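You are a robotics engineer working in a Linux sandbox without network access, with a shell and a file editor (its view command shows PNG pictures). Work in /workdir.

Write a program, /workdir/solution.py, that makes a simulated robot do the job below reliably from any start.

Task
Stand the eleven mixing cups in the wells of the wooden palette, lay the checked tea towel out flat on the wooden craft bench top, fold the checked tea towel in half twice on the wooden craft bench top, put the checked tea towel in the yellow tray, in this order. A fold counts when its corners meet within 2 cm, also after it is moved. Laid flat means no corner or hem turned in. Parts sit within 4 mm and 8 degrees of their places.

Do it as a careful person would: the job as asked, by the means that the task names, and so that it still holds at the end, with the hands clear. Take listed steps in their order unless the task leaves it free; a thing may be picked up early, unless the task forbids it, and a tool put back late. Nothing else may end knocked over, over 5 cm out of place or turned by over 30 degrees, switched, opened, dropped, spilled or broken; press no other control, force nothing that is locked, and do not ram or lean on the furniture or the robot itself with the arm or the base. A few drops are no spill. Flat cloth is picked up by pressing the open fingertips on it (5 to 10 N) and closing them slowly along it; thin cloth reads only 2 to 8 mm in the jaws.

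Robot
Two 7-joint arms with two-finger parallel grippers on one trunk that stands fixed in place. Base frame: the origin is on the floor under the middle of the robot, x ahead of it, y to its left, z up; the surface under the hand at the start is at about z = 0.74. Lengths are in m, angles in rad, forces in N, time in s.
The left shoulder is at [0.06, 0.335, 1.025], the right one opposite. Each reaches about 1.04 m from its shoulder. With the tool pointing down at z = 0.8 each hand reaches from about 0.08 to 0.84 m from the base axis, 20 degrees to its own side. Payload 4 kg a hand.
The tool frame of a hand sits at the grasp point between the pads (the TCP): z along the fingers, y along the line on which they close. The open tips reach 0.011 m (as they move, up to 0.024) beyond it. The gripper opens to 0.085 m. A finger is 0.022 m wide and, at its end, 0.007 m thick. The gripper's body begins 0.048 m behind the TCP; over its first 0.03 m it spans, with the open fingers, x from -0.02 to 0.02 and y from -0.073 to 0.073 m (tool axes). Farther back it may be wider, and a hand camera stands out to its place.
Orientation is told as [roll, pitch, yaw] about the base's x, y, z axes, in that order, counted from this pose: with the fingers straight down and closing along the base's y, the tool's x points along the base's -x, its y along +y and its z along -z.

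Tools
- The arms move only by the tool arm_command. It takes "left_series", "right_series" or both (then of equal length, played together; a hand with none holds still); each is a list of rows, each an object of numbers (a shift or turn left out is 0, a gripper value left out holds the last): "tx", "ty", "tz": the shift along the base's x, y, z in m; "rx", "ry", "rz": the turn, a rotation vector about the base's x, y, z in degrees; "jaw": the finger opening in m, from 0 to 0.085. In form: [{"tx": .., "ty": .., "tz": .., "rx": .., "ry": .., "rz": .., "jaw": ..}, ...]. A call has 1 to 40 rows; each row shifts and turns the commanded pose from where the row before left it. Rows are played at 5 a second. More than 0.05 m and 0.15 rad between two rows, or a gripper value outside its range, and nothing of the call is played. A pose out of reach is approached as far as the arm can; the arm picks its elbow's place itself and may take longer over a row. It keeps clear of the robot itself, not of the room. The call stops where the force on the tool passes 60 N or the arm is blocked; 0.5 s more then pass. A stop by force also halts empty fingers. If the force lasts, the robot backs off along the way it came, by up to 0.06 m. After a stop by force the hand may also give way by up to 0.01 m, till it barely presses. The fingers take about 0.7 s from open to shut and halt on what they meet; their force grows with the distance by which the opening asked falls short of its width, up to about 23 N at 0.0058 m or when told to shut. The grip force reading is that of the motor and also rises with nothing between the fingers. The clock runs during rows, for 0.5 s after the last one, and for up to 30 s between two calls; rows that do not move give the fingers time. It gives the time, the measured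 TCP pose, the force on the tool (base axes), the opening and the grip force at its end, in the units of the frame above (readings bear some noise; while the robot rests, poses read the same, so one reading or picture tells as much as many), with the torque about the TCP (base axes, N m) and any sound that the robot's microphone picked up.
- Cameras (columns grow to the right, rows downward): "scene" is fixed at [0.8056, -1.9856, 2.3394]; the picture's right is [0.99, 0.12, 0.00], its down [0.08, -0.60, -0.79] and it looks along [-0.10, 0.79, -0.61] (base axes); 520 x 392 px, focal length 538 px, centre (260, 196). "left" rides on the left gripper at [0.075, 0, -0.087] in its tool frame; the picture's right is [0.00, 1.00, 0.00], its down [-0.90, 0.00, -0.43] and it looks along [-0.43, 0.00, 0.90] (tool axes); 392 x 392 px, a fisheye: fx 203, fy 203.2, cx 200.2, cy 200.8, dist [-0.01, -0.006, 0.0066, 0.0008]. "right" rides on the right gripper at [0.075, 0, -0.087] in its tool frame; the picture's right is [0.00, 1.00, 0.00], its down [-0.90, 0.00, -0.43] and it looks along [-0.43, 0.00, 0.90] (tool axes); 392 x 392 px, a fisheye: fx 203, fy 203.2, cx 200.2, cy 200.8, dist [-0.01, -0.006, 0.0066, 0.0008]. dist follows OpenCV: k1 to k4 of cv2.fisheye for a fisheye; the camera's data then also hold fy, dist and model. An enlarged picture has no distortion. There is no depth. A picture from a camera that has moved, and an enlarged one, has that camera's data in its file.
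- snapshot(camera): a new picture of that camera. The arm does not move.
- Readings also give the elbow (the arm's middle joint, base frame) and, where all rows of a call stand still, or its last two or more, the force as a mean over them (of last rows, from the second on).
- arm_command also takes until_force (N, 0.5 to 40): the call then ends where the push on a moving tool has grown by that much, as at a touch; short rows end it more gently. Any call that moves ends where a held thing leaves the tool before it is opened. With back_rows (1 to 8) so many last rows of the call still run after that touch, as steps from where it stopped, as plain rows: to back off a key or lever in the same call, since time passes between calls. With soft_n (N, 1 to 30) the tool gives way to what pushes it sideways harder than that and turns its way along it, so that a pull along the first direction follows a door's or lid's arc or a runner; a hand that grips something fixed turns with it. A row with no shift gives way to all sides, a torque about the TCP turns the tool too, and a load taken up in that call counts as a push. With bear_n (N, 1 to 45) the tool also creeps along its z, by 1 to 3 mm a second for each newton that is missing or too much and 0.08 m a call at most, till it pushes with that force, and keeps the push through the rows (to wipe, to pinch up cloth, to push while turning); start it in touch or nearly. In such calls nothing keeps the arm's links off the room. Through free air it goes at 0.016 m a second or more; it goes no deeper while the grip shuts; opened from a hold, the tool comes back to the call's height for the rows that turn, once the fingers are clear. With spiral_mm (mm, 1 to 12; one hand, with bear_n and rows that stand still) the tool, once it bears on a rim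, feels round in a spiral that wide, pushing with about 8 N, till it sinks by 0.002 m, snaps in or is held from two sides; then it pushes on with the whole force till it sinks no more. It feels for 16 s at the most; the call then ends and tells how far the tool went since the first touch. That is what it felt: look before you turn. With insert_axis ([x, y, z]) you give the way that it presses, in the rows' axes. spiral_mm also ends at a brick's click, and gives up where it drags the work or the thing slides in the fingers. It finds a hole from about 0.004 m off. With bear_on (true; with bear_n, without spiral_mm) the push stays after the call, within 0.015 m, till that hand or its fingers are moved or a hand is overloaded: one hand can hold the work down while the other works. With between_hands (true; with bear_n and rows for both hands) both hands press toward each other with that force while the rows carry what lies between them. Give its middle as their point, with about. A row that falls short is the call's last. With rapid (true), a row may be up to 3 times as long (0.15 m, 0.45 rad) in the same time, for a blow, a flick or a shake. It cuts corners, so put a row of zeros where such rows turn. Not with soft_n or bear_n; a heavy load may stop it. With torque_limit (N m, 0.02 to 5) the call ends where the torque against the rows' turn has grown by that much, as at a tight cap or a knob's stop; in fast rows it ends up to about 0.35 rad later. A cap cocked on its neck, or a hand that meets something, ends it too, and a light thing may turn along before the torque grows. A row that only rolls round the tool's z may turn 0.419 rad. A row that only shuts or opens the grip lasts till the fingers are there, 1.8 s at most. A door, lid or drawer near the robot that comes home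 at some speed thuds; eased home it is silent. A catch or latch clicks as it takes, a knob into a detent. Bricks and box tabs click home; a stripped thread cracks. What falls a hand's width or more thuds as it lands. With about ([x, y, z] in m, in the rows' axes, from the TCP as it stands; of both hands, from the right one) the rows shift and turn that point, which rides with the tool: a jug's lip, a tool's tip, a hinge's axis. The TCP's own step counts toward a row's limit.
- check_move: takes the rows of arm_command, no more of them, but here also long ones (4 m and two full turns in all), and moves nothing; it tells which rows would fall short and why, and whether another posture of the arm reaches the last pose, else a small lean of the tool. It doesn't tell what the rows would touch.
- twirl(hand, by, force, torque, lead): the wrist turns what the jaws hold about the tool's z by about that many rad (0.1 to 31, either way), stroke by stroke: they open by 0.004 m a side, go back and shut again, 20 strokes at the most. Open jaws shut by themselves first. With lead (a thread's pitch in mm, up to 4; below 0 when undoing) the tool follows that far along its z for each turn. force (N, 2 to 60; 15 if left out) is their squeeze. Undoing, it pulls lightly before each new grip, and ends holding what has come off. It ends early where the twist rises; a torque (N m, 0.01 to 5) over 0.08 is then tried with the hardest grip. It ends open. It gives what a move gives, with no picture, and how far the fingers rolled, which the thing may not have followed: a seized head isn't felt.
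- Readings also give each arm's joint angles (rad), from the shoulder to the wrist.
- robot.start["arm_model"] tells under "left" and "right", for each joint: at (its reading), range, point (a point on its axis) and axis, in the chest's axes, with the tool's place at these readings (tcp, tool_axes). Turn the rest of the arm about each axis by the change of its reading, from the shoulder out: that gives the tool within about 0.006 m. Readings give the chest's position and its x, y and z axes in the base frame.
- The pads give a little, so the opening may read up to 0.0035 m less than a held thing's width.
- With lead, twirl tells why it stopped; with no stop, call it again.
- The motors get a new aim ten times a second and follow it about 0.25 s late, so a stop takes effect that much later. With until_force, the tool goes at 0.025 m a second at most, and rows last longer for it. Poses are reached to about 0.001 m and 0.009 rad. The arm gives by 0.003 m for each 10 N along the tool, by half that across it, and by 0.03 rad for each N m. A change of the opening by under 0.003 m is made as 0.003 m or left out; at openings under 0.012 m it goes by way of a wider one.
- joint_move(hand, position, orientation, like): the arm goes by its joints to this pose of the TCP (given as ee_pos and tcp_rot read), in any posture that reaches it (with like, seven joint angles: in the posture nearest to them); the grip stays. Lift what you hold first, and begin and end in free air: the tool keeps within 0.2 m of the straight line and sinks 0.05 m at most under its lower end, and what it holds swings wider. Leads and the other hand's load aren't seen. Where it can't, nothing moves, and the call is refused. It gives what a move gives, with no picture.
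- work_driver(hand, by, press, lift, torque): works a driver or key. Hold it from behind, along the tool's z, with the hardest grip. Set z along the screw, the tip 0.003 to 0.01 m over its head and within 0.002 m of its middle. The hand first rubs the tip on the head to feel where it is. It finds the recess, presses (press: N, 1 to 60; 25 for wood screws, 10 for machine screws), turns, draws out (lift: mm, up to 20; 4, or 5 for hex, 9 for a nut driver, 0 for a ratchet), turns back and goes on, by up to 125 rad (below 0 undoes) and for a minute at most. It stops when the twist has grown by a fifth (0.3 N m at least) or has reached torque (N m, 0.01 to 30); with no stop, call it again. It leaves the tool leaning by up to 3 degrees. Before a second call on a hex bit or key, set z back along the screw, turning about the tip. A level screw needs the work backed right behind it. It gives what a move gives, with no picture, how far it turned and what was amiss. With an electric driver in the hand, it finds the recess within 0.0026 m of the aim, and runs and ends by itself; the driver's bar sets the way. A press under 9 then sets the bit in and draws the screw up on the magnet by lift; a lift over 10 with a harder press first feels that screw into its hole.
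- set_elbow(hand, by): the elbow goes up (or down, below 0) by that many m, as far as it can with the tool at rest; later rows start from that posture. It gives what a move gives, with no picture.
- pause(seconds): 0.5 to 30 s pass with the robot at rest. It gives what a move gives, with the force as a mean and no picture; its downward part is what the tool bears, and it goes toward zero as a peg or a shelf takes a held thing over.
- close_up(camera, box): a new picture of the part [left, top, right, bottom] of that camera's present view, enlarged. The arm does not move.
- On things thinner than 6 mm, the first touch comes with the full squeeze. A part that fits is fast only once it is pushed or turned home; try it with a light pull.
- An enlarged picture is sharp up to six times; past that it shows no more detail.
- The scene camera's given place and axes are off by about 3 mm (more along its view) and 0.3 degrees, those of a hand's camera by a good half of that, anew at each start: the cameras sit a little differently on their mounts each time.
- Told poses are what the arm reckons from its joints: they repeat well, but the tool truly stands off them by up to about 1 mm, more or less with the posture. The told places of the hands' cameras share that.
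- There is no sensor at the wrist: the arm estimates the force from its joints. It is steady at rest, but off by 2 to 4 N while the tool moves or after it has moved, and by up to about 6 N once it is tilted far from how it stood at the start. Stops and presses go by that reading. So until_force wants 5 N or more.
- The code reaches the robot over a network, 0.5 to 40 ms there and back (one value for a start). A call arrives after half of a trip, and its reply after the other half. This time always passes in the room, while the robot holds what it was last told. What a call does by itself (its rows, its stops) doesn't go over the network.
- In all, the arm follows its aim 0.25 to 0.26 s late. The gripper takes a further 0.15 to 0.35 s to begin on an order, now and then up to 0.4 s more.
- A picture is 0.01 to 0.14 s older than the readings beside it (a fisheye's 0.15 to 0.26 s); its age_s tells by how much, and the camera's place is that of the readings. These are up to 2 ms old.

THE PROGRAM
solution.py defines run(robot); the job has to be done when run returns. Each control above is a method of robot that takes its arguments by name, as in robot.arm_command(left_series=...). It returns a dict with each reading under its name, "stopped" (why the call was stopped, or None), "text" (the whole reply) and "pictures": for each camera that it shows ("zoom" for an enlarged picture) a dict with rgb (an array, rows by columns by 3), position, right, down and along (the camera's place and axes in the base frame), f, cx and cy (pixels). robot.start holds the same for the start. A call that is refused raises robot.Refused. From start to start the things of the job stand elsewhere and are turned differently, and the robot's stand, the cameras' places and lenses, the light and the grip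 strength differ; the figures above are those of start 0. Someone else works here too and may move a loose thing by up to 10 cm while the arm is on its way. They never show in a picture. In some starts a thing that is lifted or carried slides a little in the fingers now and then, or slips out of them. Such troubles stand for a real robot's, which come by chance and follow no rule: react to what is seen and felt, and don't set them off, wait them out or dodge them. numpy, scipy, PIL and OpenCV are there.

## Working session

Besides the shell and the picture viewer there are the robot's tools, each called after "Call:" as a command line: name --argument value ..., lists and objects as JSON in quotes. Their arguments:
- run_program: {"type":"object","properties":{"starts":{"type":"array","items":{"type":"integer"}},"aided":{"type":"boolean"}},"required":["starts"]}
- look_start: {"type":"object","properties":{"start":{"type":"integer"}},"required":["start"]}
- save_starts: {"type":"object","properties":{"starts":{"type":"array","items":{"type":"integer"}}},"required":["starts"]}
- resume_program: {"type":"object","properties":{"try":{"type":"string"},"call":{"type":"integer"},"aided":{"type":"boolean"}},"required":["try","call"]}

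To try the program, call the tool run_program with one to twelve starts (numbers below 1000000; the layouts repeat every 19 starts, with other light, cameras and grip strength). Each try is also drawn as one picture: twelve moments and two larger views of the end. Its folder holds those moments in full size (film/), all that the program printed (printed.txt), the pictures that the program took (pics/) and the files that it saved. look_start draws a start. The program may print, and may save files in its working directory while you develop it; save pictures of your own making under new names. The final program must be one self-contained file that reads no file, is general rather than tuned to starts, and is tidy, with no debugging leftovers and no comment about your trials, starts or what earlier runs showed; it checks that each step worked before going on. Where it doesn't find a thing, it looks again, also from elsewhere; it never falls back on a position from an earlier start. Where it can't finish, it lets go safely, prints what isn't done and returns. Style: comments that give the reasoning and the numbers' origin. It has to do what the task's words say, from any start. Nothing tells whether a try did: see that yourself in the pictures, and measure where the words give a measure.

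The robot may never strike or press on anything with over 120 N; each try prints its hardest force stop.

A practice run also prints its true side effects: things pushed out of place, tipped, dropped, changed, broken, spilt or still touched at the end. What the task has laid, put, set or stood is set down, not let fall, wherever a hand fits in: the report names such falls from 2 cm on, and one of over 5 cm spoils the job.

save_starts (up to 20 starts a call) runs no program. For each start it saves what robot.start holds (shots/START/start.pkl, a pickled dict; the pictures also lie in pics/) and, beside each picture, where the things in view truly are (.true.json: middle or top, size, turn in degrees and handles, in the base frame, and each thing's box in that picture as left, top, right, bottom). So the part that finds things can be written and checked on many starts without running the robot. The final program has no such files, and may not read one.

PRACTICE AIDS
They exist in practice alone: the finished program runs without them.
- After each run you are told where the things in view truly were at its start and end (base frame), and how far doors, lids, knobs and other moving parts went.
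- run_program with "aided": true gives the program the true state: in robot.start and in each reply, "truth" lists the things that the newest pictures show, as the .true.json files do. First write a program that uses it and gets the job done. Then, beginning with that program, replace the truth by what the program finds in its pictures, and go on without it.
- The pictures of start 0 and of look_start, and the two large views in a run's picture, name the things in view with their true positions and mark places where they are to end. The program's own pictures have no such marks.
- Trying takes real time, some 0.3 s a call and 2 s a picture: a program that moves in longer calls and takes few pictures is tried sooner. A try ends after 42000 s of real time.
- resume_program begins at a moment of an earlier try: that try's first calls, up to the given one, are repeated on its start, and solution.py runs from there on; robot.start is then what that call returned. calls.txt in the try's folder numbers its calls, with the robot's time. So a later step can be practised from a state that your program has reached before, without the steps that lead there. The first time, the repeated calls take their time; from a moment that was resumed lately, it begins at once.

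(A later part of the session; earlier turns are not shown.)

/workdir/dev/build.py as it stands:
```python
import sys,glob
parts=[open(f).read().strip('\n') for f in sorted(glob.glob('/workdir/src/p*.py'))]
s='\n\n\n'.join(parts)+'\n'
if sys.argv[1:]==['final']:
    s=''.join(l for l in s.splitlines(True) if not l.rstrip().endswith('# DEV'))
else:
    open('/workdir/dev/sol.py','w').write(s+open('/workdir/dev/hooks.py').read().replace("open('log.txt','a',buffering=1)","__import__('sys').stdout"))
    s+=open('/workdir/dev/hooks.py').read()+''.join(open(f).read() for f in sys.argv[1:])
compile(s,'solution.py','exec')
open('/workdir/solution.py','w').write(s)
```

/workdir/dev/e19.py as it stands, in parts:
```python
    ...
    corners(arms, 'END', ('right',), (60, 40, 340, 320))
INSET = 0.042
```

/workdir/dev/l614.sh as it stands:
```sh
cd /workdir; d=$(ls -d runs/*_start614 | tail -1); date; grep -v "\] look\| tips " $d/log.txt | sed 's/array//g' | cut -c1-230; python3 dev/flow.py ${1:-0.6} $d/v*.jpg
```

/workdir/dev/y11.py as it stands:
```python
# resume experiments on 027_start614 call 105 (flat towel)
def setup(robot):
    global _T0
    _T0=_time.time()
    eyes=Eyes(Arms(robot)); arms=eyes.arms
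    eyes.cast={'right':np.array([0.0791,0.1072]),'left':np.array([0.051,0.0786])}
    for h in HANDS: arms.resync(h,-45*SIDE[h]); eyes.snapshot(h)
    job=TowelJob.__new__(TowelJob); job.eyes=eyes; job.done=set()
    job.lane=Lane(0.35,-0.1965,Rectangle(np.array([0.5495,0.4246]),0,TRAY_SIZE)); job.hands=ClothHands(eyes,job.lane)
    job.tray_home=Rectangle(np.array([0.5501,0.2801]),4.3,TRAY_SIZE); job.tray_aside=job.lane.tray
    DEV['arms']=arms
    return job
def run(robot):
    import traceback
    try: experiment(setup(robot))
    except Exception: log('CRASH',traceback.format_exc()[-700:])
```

View /workdir/view/m.jpg

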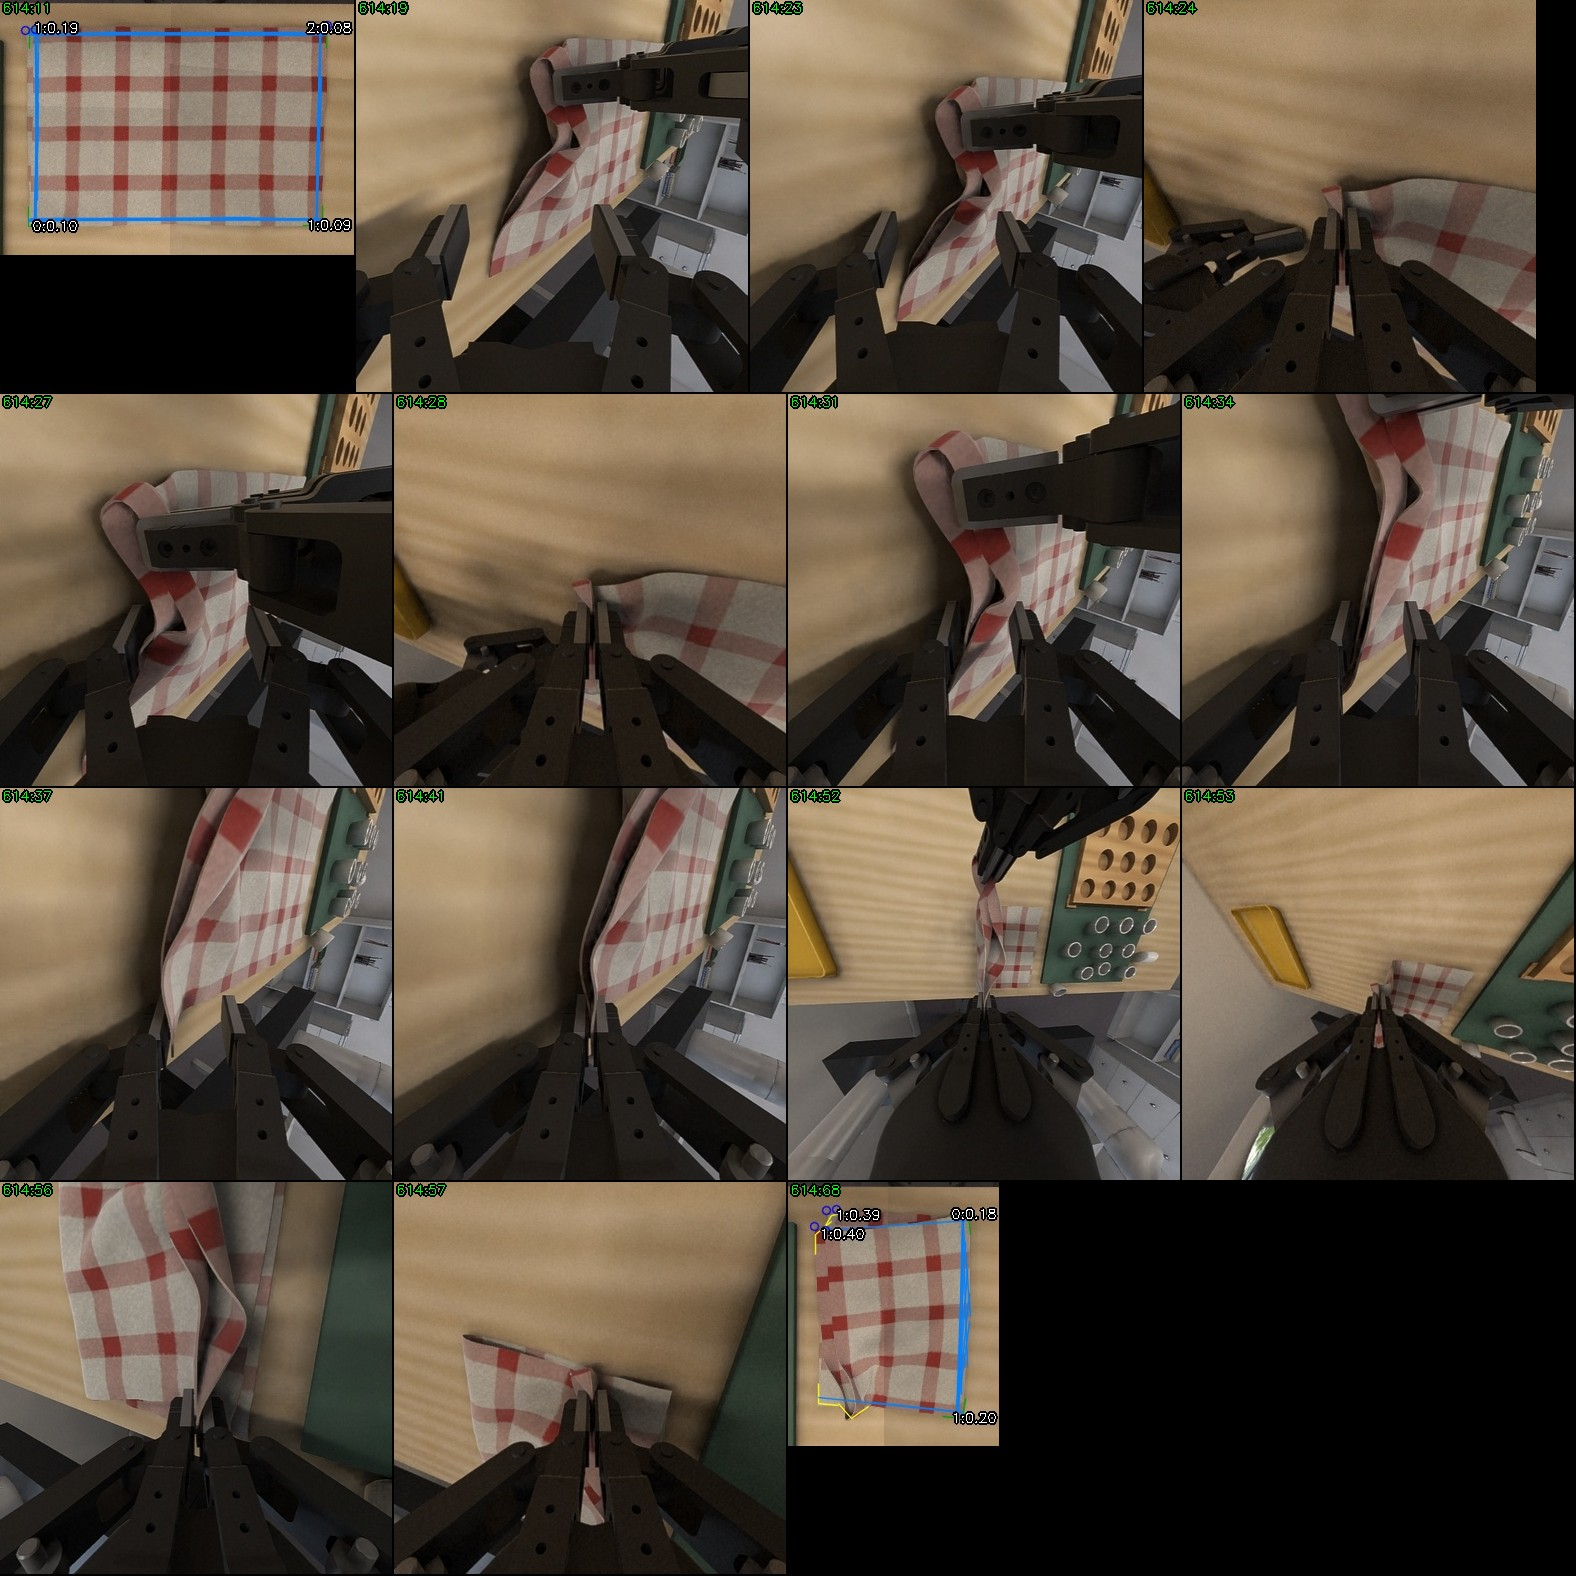

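```bash
cd /workdir && sed -i 's/^INSET = 0.042/INSET = 0.025/' dev/e19.py && python3 dev/build.py dev/y11.py dev/x2.py dev/e19.py && cat src/p7*.py
```

```text
# ----------------------------------------------------------------------------------------
# Handling the towel
# ----------------------------------------------------------------------------------------

PINCH_FORCE = 9       # the upper end of the 5 to 10 N that flat cloth wants
PLEAT_OPENING = 0.04  # a narrower pinch raises too little cloth, a wider one bunches it
CORNER_INSET = 0.035  # a corner pinched within 2.5 cm of its point may stay creased for good
LEAST_SPAN = 0.21     # at 0.185 m the two cameras touch
LEAST_CLEARANCE = 0.015
HEM_FLAP = 0.052      # from the hem to the inner finger; the outer one is just on the cloth


@dataclass
class Lane:
    """The free strip of bench between the board and the tray."""
    edge_x: float
    right_y: float
    tray: Rectangle

    @property
    def left_y(self):
        return self.tray.corners[:, 1].min()

    @property
    def middle(self):
        return np.array([self.place(TOWEL_LENGTH)[0], (self.right_y + self.left_y) / 2])

    def place(self, depth):
        """Where the flat towel's centre belongs if it measures `depth` along x: clear of the
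        bench's edge and the robot, within reach of upright hands, and next to the board."""
        spare = (TOWEL_LENGTH - depth) / 4
        return np.array([max(self.edge_x + 0.025, 0.36) + spare + depth / 2,
                         self.right_y + 0.04 + TOWEL_LENGTH / 2])

    def has_room(self, point):
        """Whether a finger can come down here, on the bench or in the tray."""
        in_lane = self.right_y + 0.01 < point[1] < self.left_y + 0.1 and point[0] > self.edge_x + 0.008
        from_tray = self.tray.outside(point)
        return from_tray < -0.018 or (in_lane and from_tray > 0.015)


@dataclass
class Grip:
    """Where a hand pinches up a pleat."""
    hand: str
    point: np.ndarray
    along: np.ndarray   # the pleat's direction; the cloth hangs straight if it faces the other hand
    inward: np.ndarray  # from the hem into the cloth; zero where there is no hem to go by
    opening: float
    flap: float = 0.0   # the cloth between the hem and the inner finger
    heading: float = None  # if the hand is to keep it; else it turns to face the other hand
    lean: int = 0       # towards the heading, as far as the reach allows
    top: float = 0.0    # how high the cloth may be piled there
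    travel: tuple = (0.0, 0.0)  # how far it is to slide, for which it needs reach too

    @classmethod
    def on_hem(cls, hand, hem_point, along, cloth_point, opening, flap):
        """One finger behind the other as seen from the hem."""
        inward = np.sign(cross(along, cloth_point - hem_point)) * direction(bearing(along) + 90)
        return cls(hand, hem_point + (flap - opening / 2) * inward, along, inward, opening, flap)

    @classmethod
    def on_tip(cls, hand, tip, inward, depth=0.055, opening=0.055):
        """Crosswise, this far in from a tip. Wide open, it takes hold of any number of layers."""
        return cls(hand, tip.point + depth * inward, inward, np.zeros(2), opening, top=0.1 * depth)

    @classmethod
    def on_corner(cls, hand, corner, inset):
        if not corner.real:
            return cls.on_tip(hand, corner, corner.inward, 0.05)
        along, across = corner.hems
        return cls.on_hem(hand, corner.point + inset * along, along, corner.point + across,
                          PLEAT_OPENING, HEM_FLAP)

    def fingers(self):
        """Where the two open tips come down."""
        out = (self.opening + FINGER_THICKNESS) / 2 * direction(bearing(self.along) + 90)
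        return self.point + [out, -out]

    def headings(self):
        """The heading for pinching, and the one that turns the pleat to the other hand. The
        camera goes on the inner side unless the wrist's range of 175 degrees forbids it."""
        if self.heading is not None:
            return self.heading, self.heading
        for flip in (0, 180):
            facing = (flip - 90) * SIDE[self.hand]
            heading = wrap(bearing(self.along) + flip, facing)
            if abs(heading - azimuth(self.hand, self.point)) < 155:
                break
        return heading, facing

    def pose(self, height):
        """With the open tips this high over the bench. Both tips must press alike, so the hand
        may lean only about the line on which they close."""
        heading = self.headings()[0]
        for lean in sorted(range(-30, 35, 5), key=lambda lean: abs(lean - self.lean)):
            z = BENCH_Z + height + FINGER_WIDTH / 2 * abs(direction(lean)[1])
            pose = tool_pose(at_height(self.point, z), heading, lean, offset=(0, 0, tip_length(self.opening)))
            if in_reach(self.hand, pose) and in_reach(self.hand, shifted(pose, *self.travel)):
                return pose
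        raise Trouble(f"the {self.hand} hand cannot pinch at {np.round(self.point, 2)}")


class Ridge:
    """A pleat right across the towel, which both hands move as one piece and lay along a way."""

    def __init__(self, grips, way):
        self.grips, self.way = grips, way
        self.middle = (grips[0].point + grips[1].point) / 2
        # It turns square to the way; in doubt so that the left hand comes to the left.
        angle = wrap(bearing(grips[0].point - grips[1].point), 90)
        self.turn = wrap(bearing(way) + 90, 90 + 0.7 * (angle - 90), 180) - angle

    def pose(self, grip, middle, height, tilt=0.0, turned=1.0):
        """At a station: the middle between the fingertips, their height, how far the crest is
        tilted forwards, and how much of the turn is made."""
        turn = Rotation.from_euler("z", turned * self.turn, degrees=True)
        roll = Rotation.from_rotvec(tilt * np.cross(UP, at_height(self.way, 0)), degrees=True)
        axes = (roll * turn).as_matrix() @ tool_axes(tool_pose(np.zeros(3), grip.heading, grip.lean))
        corner = FINGER_WIDTH / 2 * abs(axes[2, 0])
        tip = at_height(middle, BENCH_Z + height + corner) + turn.apply(at_height(grip.point - self.middle, 0))
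        return pose_of(tip - axes @ SHUT_TIP, axes, grip.heading + turned * self.turn)

    def paths(self, stations):
        return {grip.hand: [self.pose(grip, *station) for station in stations] for grip in self.grips}

    def can_follow(self, stations):
        """The last joint ends at 175 degrees, and it must spin where the wrist is nearly straight."""
        for station in stations:
            poses = {grip.hand: self.pose(grip, *station) for grip in self.grips}
            bends, twists = np.transpose([wrist_angles(hand, pose) for hand, pose in poses.items()])
            if bends.min() < 10 or np.abs(twists).max() > 155 or clearance(poses) < LEAST_CLEARANCE \
                    or not all(in_reach(hand, pose) for hand, pose in poses.items()):
                return False
        return True


class ClothHands:
    """What the hands can do with the towel."""

    def __init__(self, eyes, lane):
        self.eyes, self.arms, self.lane = eyes, eyes.arms, lane
        self.held = {}
        self.track = lane.middle[1]  # the y between the hands while they hold the towel spread
        self.drawn = None  # the way in which it was drawn out, if one hand put it down last

    def rest(self, hand):
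        self.arms.move({hand: resting_pose(hand, -90 * SIDE[hand])}, rapid=True)

    def look(self, spot=None, height=0.43, z=CLOTH_Z):
        """A sharp top view of the whole towel, which is searched for if it is not at the spot.
        The right camera is the calibrated one, but only the left one gets over the tray."""
        lane = self.lane
        search = [lane.middle, lane.tray.centre, lane.middle - [0, 0.3], lane.middle + [0.2, 0]]
        spot = search.pop(0) if spot is None else spot
        for centred in (False, True):
            view = None
            while view is None:
                hand = "left" if spot[1] > lane.left_y - 0.05 else "right"
                hand = OTHER[hand] if hand in self.held else hand
                poses = {hand: viewing_pose(hand, spot, height, -90 * SIDE[hand])}
                if not self.held:
                    poses[OTHER[hand]] = resting_pose(OTHER[hand], 90 * SIDE[hand])
                self.arms.move(poses, jaw=JAW_MAX, rapid=True)
                pictures = [self.eyes.snapshot(hand)]
                try:
                    view = TowelView(pictures, (lane.edge_x - 0.02, spot[1] - 0.4),
                                     (1.0, spot[1] + 0.4), lane.edge_x)
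                except OutOfSight:
                    if self.held or not search:
                        raise
                    spot = search.pop(0)
            low, high = view.edge.min(axis=0) - 0.025, view.edge.max(axis=0) + 0.025
            if self.held or centred or not view.cut_off.any():
                break
            spot = (low + high + view.edge[view.cut_off].mean(axis=0)) / 3
        pictures += self.eyes.tiles(hand, low, high, z)
        view = TowelView(pictures, low, high, lane.edge_x, z)
        dev_towel(view, pictures, lane)  # DEV
        return view

    def can_pinch(self, grips, onward=None):
        """Whether the hands can take these grips, and go on along paths."""
        try:
            paths = {grip.hand: [grip.pose(0.09), grip.pose(0.0)] for grip in grips}
        except Trouble:
            return False
        poses = {hand: self.arms.aim[hand] for hand in self.held}
        poses.update({hand: path[-1] for hand, path in paths.items()})
        if len(poses) == 2 and clearance(poses) < LEAST_CLEARANCE:
            return False
        for hand, path in (onward or {}).items():
            paths[hand] += path
        fingers = np.vstack([grip.fingers() for grip in grips])
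        return all(map(self.lane.has_room, fingers)) and self.arms.can_move(paths)

    def approach(self, grips):
        self.arms.move({grip.hand: grip.pose(0.09) for grip in grips}, rapid=True,
                       jaw={grip.hand: grip.opening for grip in grips})
        self.arms.move({grip.hand: [grip.pose(grip.top + height) for height in (0.025, 0.012, 0.005)]
                        for grip in grips})

    def slide(self, grips, *shifts):
        """Press the open tips on the cloth and slide it: it clings to them better than to the
        bench. Each of the shifts holds one vector for each grip, counted from its start."""
        self.approach(grips)
        hands = [grip.hand for grip in grips]
        self.arms.set_jaws(hands, *[grips[0].opening] * 3, bear_n=6)
        self.arms.move({hand: [shifted(self.arms.aim[hand], *shift) for shift in path]
                        for hand, *path in zip(hands, *shifts)}, step=0.015, bear_n=6)
        log('slid', [self.arms.force(h) for h in hands])  # DEV
        self.arms.shift(hands, z=0.08)

    def press_tip(self, corner):
        """Stroke the shut fingers outwards over a corner whose tip stands up, and press it down."""
        hand = "left" if corner.point[1] > self.lane.middle[1] else "right"
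        grip = Grip(hand, corner.point + 0.032 * corner.inward, direction(bearing(corner.inward) + 90),
                    np.zeros(2), 0.0, travel=-0.024 * corner.inward)
        log('== press', corner.point)  # DEV
        self.rest(OTHER[hand])
        if self.can_pinch([grip]):
            self.approach([grip])
            self.arms.shift([hand], *grip.travel, step=0.006)
            self.arms.set_jaws([hand], 0, 0, 0, bear_n=6)
            log('pressed', self.arms.force(hand), self.tip(hand))  # DEV
            self.arms.shift([hand], z=0.08)

    def pinch(self, grips):
        """Press the open tips on the cloth and shut them slowly. At a hem the hand moves inward
        as they shut, so that the inner finger stands still and pins the towel where it lies."""
        arms = self.arms
        self.approach(grips)
        steps = round(max(grip.opening for grip in grips) / 0.005)
        pressing = 6 + round(max(grip.top for grip in grips) / 0.003)  # it creeps 3 mm a row
        series = {}
        for grip in grips:
            widths = np.linspace(grip.opening, 0, steps + 1)[1:]
            # A row without any shift would wait a second for the fingers.
            shift = at_height(grip.inward * grip.opening / 2 / steps, -0.0001)
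            closing = [dict(zip(ROW_KEYS, shift.tolist()), jaw=width) for width in widths.tolist()]
            series[f"{grip.hand}_series"] = [{"jaw": grip.opening}] * pressing + closing + [{"jaw": 0}] * 3
        stopped = arms.call("arm_command", **series, bear_n=PINCH_FORCE)["stopped"]
        for grip in grips:
            arms.resync(grip.hand)
            self.held[grip.hand] = grip
        log('pinched', [(g.hand, g.point, arms.opening(g.hand), arms.force(g.hand), arms.aim[g.hand][2]) for g in grips])  # DEV
        if stopped:
            self.let_go(grip.hand for grip in grips)
            raise Slipped(stopped)
        self.check_hold(0.0013)
        arms.shift([grip.hand for grip in grips], z=0.02, step=0.011)
        log('  lifted', [arms.opening(g.hand) for g in grips])  # DEV
        self.check_hold(0.0013)
        self.drawn = np.zeros(2)

    def check_hold(self, least=0.0005):
        """A full pleat keeps the jaws 1.5 mm or more apart; empty, they read 0."""
        for hand in self.held:
            if self.arms.opening(hand) < least:
                raise Slipped(f"the {hand} hand holds no cloth")

    def let_go(self, hands):
        hands = list(hands)
        self.arms.set_jaws(hands, 0.055)
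        for hand in hands:
            self.held.pop(hand, None)
        self.arms.shift(hands, z=0.08, step=0.025)

    def holding_pose(self, hand, xy, height):
        return reaching_pose(hand, at_height(xy, BENCH_Z + height), self.held[hand].headings()[1], SHUT_TIP)

    def side_by_side(self, span, *stations):
        """Paths of both hands, a span apart, through stations given as (x, height)."""
        return {hand: [self.holding_pose(hand, (x, self.track + SIDE[hand] * span / 2), height)
                       for x, height in stations] for hand in HANDS}

    def plan_ridge(self, ends, opening, way, stations):
        """How to hold a ridge at its two ends: with the hands as upright as they can be if they
        are to take it through the stations without touching each other."""
        for leans in sorted(itertools.product(range(0, 40, 10), repeat=2), key=np.linalg.norm):
            for order, flips in itertools.product((1, -1), itertools.product((1, -1), repeat=2)):
                grips = []
                for hand, point, lean, flip in zip(HANDS, ends[::order], leans, flips):
                    along = flip * unit(np.mean(ends, axis=0) - point)
                    heading = wrap(bearing(along), azimuth(hand, point))
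                    grips.append(Grip(hand, point, along, np.zeros(2), opening, heading=heading, lean=flip * lean))
                ridge = Ridge(grips, way)
                if ridge.can_follow([(ridge.middle, 0, 0, 0), *stations]) \
                        and self.can_pinch(grips, ridge.paths(stations)):
                    log('  ridge', [(g.hand, g.point, round(g.heading), g.lean) for g in grips])  # DEV
                    return ridge
        raise Trouble("the two hands find no room on the towel")

    def clamp(self, ridge, stations):
        """Take a fold by its faces. The stations lead from above it down to the bench in front
        of it, on till it lies between the fingers, and on while they shut."""
        arms, opening = self.arms, ridge.grips[0].opening
        arms.move(ridge.paths(stations[:1]), jaw=opening, rapid=True)
        arms.move(ridge.paths(stations[1:-2]), step=0.008)
        hand_shot(arms, 'left', 'in', (110, 150, 290, 330)); log_towel('in')  # DEV
        for station, width in zip(stations[-2:], (0.6 * opening, 0.2 * opening)):
            arms.move(ridge.paths([station]), jaw=width)
        arms.set_jaws(HANDS, 0, 0)
        self.held = {grip.hand: grip for grip in ridge.grips}
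        hand_shot(arms, 'left', 'shut', (110, 150, 290, 330)); log('clamped', [(arms.opening(h), arms.force(h)) for h in HANDS]); log_towel('shut')  # DEV
        self.check_hold(0.0013)

    def carry(self, ridge, stations):
        self.arms.move(ridge.paths(stations), step=0.02)
        log('  tips', [self.tip(h) for h in self.held], [self.arms.opening(h) for h in self.held]); log_towel('carried')  # DEV
        self.check_hold()

    def leave(self, ridge):
        """Open the jaws a little and draw them off forwards, so that the ridge tips over that way."""
        self.arms.set_jaws(HANDS, 0.03)
        self.held.clear()
        self.arms.move({hand: [shifted(self.arms.aim[hand], *ahead * ridge.way, up)
                               for ahead, up in ((0.04, 0.025), (0.06, 0.09))] for hand in HANDS}, step=0.015)

    def tip(self, hand):
        pose = self.arms.pose(hand)
        return pose[:3] + tool_axes(pose) @ SHUT_TIP

    def span(self):
        return np.linalg.norm(self.tip("left") - self.tip("right"))

    def diagonal(self, hand):
        """The far and the near end of a hand's longest way across the lane."""
        side, y = SIDE[hand], self.lane.middle[1]
        return np.array([[0.74, y - 0.13 * side], [max(self.lane.edge_x + 0.03, 0.33), y + 0.22 * side]])

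    def trail(self, hand):
        """Let the towel hang from one hand, so that a corner is lowest, and draw it across the
        lane on a shallow slope: friction rolls that corner out flat. Returns the way drawn."""
        start, end = self.diagonal(hand)
        clear = TOWEL_DIAGONAL + 0.01
        self.arms.move({hand: [self.holding_pose(hand, self.lane.middle, 0.3),
                               self.holding_pose(hand, start, clear)]})
        log_towel('hang')  # DEV
        self.arms.move({hand: [self.holding_pose(hand, start, clear - 0.06),
                               self.holding_pose(hand, (start + end) / 2, 0.28),
                               self.holding_pose(hand, end, 0.13)]}, step=0.035)
        self.check_hold()
        return start, end

    def put_down(self, hand):
        """Draw the towel out on the bench at its full length, and let go."""
        far, near = self.diagonal(hand)
        self.arms.move({hand: [self.holding_pose(hand, near, 0.34),
                               self.holding_pose(hand, far + 0.1 * (near - far), 0.03)]})
        self.let_go([hand])
        self.drawn = unit(far - near)

    def hang(self, way, span):
        """Lift the towel clear with both hands, at the place from which it will be laid. The
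        hands swing into line about their middle, so that they keep their distance."""
        middle = self.lane.middle[0]
        top = (middle - 0.24 if way > 0 else middle + 0.27, TOWEL_LENGTH)
        paths = self.side_by_side(span, (middle, 0.25), top)
        halfway = {hand: (self.arms.aim[hand] + paths[hand][0]) / 2 for hand in HANDS}
        apart = (halfway["left"] - halfway["right"])[:3]
        for hand in HANDS:
            paths[hand].insert(0, shifted(halfway[hand], *SIDE[hand] * (span * unit(apart) - apart) / 2))
        self.arms.move(paths)
        self.check_hold()

    def stretch(self, way):
        """Hang the towel and draw it taut; returns a span at which it is just slack again."""
        self.hang(way, max(self.span() - 0.015, LEAST_SPAN))
        more = (TOWEL_DIAGONAL - self.span()) / 2
        self.arms.move({hand: self.holding_pose(hand, self.tip(hand)[:2] + [0, SIDE[hand] * more], TOWEL_LENGTH)
                        for hand in HANDS}, step=0.005, until_force=6)
        log('  stretched', self.span(), self.arms.force('left'), self.arms.force('right')); log_towel()  # DEV
        self.check_hold()
        return max(self.span() - 0.012, LEAST_SPAN)

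    def draw_over_edge(self, span, depth):
        """Let the lower hem hang 4 cm below the bench top and draw it up over the near edge,
        which catches and opens a tip that is tucked under too tightly to roll out."""
        edge, low = self.lane.edge_x, depth - HEM_FLAP - 0.045
        out = (edge - 0.028, low + 0.07)
        drawing = self.side_by_side(span, out, (out[0], low), (edge + 0.035, low), (edge + 0.15, low + 0.01))
        if self.arms.can_move(drawing):
            log('== edge')  # DEV
            self.arms.move(self.side_by_side(span, out), step=0.02)
            self.check_hold()
            self.arms.move(drawing, step=0.01)

    def lay(self, way, span, depth, end):
        """Lay down the towel, which hangs `depth` low, while the hands move to x = `end`: away
        from the robot (way 1) or towards it (way -1)."""
        start, _, z = self.tip("left")
        if all(grip.flap for grip in self.held.values()):  # going back a little spreads the flap
            last = [(end + way * 0.02, 0.028), (end + way * 0.01, 0.012), (end - way * 0.008, 0.004)]
        else:  # a corner may dangle under a hand, and is not to be creased
            last = [(end - way * 0.03, 0.03), (end, 0.018)]
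        self.arms.move(self.side_by_side(span, (start, min(depth - 0.02, z - BENCH_Z)), *last), step=0.03)
        log_towel('laid')  # DEV
        self.check_hold()
        self.let_go(HANDS)
```

Call:
resume_program --try "064_start614" --call 123 --aided true

```text
start 614: the program ran to its end; ended at 250 s after 63 calls; force stops 0; side effects: towel tray was pushed out of place; picture: runs/068_start614/film.png
truly, at the start (base frame, m): mixing cup middle [0.37, -0.241, 0.758], turned -164.0 degrees; mixing cup middle [0.418, -0.297, 0.764], turned -90.0 degrees; mixing cup middle [0.429, -0.344, 0.764], turned -93.0 degrees; mixing cup middle [0.418, -0.429, 0.764], turned -90.0 degrees; mixing cup middle [0.476, -0.244, 0.764], turned -93.0 degrees; mixing cup middle [0.474, -0.33, 0.764], turned -90.0 degrees; mixing cup middle [0.474, -0.396, 0.764], turned -90.0 degrees; mixing cup middle [0.459, -0.493, 0.756], turned 177.0 degrees; mixing cup middle [0.53, -0.297, 0.764], turned -90.0 degrees; mixing cup middle [0.53, -0.363, 0.764], turned -90.0 degrees; mixing cup middle [0.53, -0.429, 0.764], turned -90.0 degrees; checked tea towel middle [0.577, -0.058, 0.756], its own corners [[0.531, -0.104, 0.741], [0.517, 0.024, 0.741], [0.614, 0.053, 0.741], [0.62, -0.137, 0.741]], 29% lying open; towel tray top [0.552, 0.28, 0.744], turned -86.0 degrees; cup board middle [0.56, -0.33, 0.748], turned -90.0 degrees; wooden palette middle [0.65, -0.33, 0.758], turned -90.0 degrees; yellow tray middle [0.552, 0.28, 0.752], turned -86.0 degrees
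truly, at the end (base frame, m): mixing cup middle [0.37, -0.241, 0.758], turned -164.0 degrees; mixing cup middle [0.418, -0.297, 0.764], turned -90.0 degrees; mixing cup middle [0.429, -0.344, 0.764], turned -93.0 degrees; mixing cup middle [0.418, -0.429, 0.764], turned -90.0 degrees; mixing cup middle [0.476, -0.244, 0.764], turned -93.0 degrees; mixing cup middle [0.474, -0.33, 0.764], turned -90.0 degrees; mixing cup middle [0.474, -0.396, 0.764], turned -90.0 degrees; mixing cup middle [0.459, -0.493, 0.756], turned 177.0 degrees; mixing cup middle [0.53, -0.297, 0.764], turned -90.0 degrees; mixing cup middle [0.53, -0.363, 0.764], turned -90.0 degrees; mixing cup middle [0.53, -0.429, 0.764], turned -90.0 degrees; checked tea towel middle [0.475, -0.11, 0.745], its own corners [[0.362, -0.156, 0.744], [0.367, -0.144, 0.746], [0.372, -0.16, 0.742], [0.372, -0.15, 0.742]], 26% lying open; wooden craft bench top top [0.745, -0.005, 0.74], turned -90.0 degrees; towel tray top [0.553, 0.424, 0.744], turned -90.0 degrees; cup board middle [0.56, -0.33, 0.748], turned -90.0 degrees; wooden palette middle [0.65, -0.33, 0.758], turned -90.0 degrees
```

```bash
cd /workdir && sh dev/l614.sh 1.0
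```

```text
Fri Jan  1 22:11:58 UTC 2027
[11 188s 18r]   TRUE  [[0.372, 0.129, 0.743], [0.374, 0.124, 0.741], [0.377, -0.173, 0.741], [0.376, -0.163, 0.742]] 0.51 0.753
[12 188s 19r] box [0.374 0.572] [([-0.171,  0.127]), ([-0.169,  0.123])]
[13 193s 23r]   elbow wait [0.2411, 0.3989, 1.3979]
[14 195s 25r]   elbow set [0.2409, 0.3589, 1.404]
[20 204s 73r] lift GAP 304 [[404, 136, 743], [408, 128, 741], [377, -167, 741], [376, -157, 742]] [0.0601, 0.0029] [ 1.6 -2.3  1.8]
[22 204s 74r] entry True -0.0047
[23 207s 90r]   ELBOW y 0.407
[25 208s 96r] half GAP 304 [[404, 136, 743], [408, 128, 741], [377, -167, 741], [376, -157, 742]] [0.0601, 0.0029] [ 0.8 -1.5  0.4]
[25 208s 96r]   elbow half [0.3909, 0.4072, 1.2731]
[28 211s 117r] in GAP 304 [[408, 135, 743], [412, 127, 741], [377, -167, 741], [376, -157, 742]] [0.0601, 0.0029] [ 1.8 -1.1  2.2]
[28 211s 117r]   elbow in [0.398, 0.3809, 1.271]
[31 216s 149r] run GAP 297 [[394, 131, 767], [397, 124, 760], [380, -165, 741], [379, -154, 742]] [0.0304, 0.0029] [-0.1 -1.   1.2]
[31 216s 149r]   elbow run [0.3848, 0.422, 1.275]
[32 218s 162r]   ELBOW y 0.43
[35 219s 175r] shut GAP 295 [[394, 129, 771], [397, 123, 762], [380, -164, 741], [379, -154, 742]] [0.0024, 0.0029] [ 0.1 -2.9  4.2]
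[35 219s 175r] near [0.424 0.102] [0.406 0.132]
[38 219s 177r] can [(10, -5, -22, 0.033), (10, -5, -32, 0.035), (10, -10, -22, 0.043)] {'left': ([ 0.4055, -0.124 ]), 'right': ([ 0.547, -0.133])}
[42 224s 209r] top GAP 216 [[381, -11, 893], [385, -9, 885], [380, -164, 741], [379, -154, 742]] [0.0024, 0.0029] [ 5.  -1.1  0.8]
[42 224s 209r]   elbow top [0.1231, 0.111, 1.3789]
[46 228s 246r] over GAP 46 [[374, -139, 780], [379, -135, 775], [379, -163, 741], [379, -154, 742]] [0.0024, 0.0029] [ 9.8 -1.7  2. ]
[50 235s 303r] wiped GAP 40 [[369, -142, 776], [373, -135, 772], [372, -160, 741], [373, -150, 743]] [0.0024, 0.0156] [-0.6  0.8  2. ]
[54 244s 330r]   elbow right [ 0.0162  0.0778 -0.0124]
[62 250s 338r]   TRUE  [[0.362, -0.156, 0.744], [0.367, -0.144, 0.746], [0.372, -0.16, 0.742], [0.372, -0.15, 0.742]] 0.26 0.773
[63 250s 339r] END GAP 17 [[362, -156, 744], [367, -144, 746], [372, -160, 742], [372, -150, 742]] [0.0851, 0.0851] [ 1.  -1.5  1.1]
(1182, 1827, 3)
```

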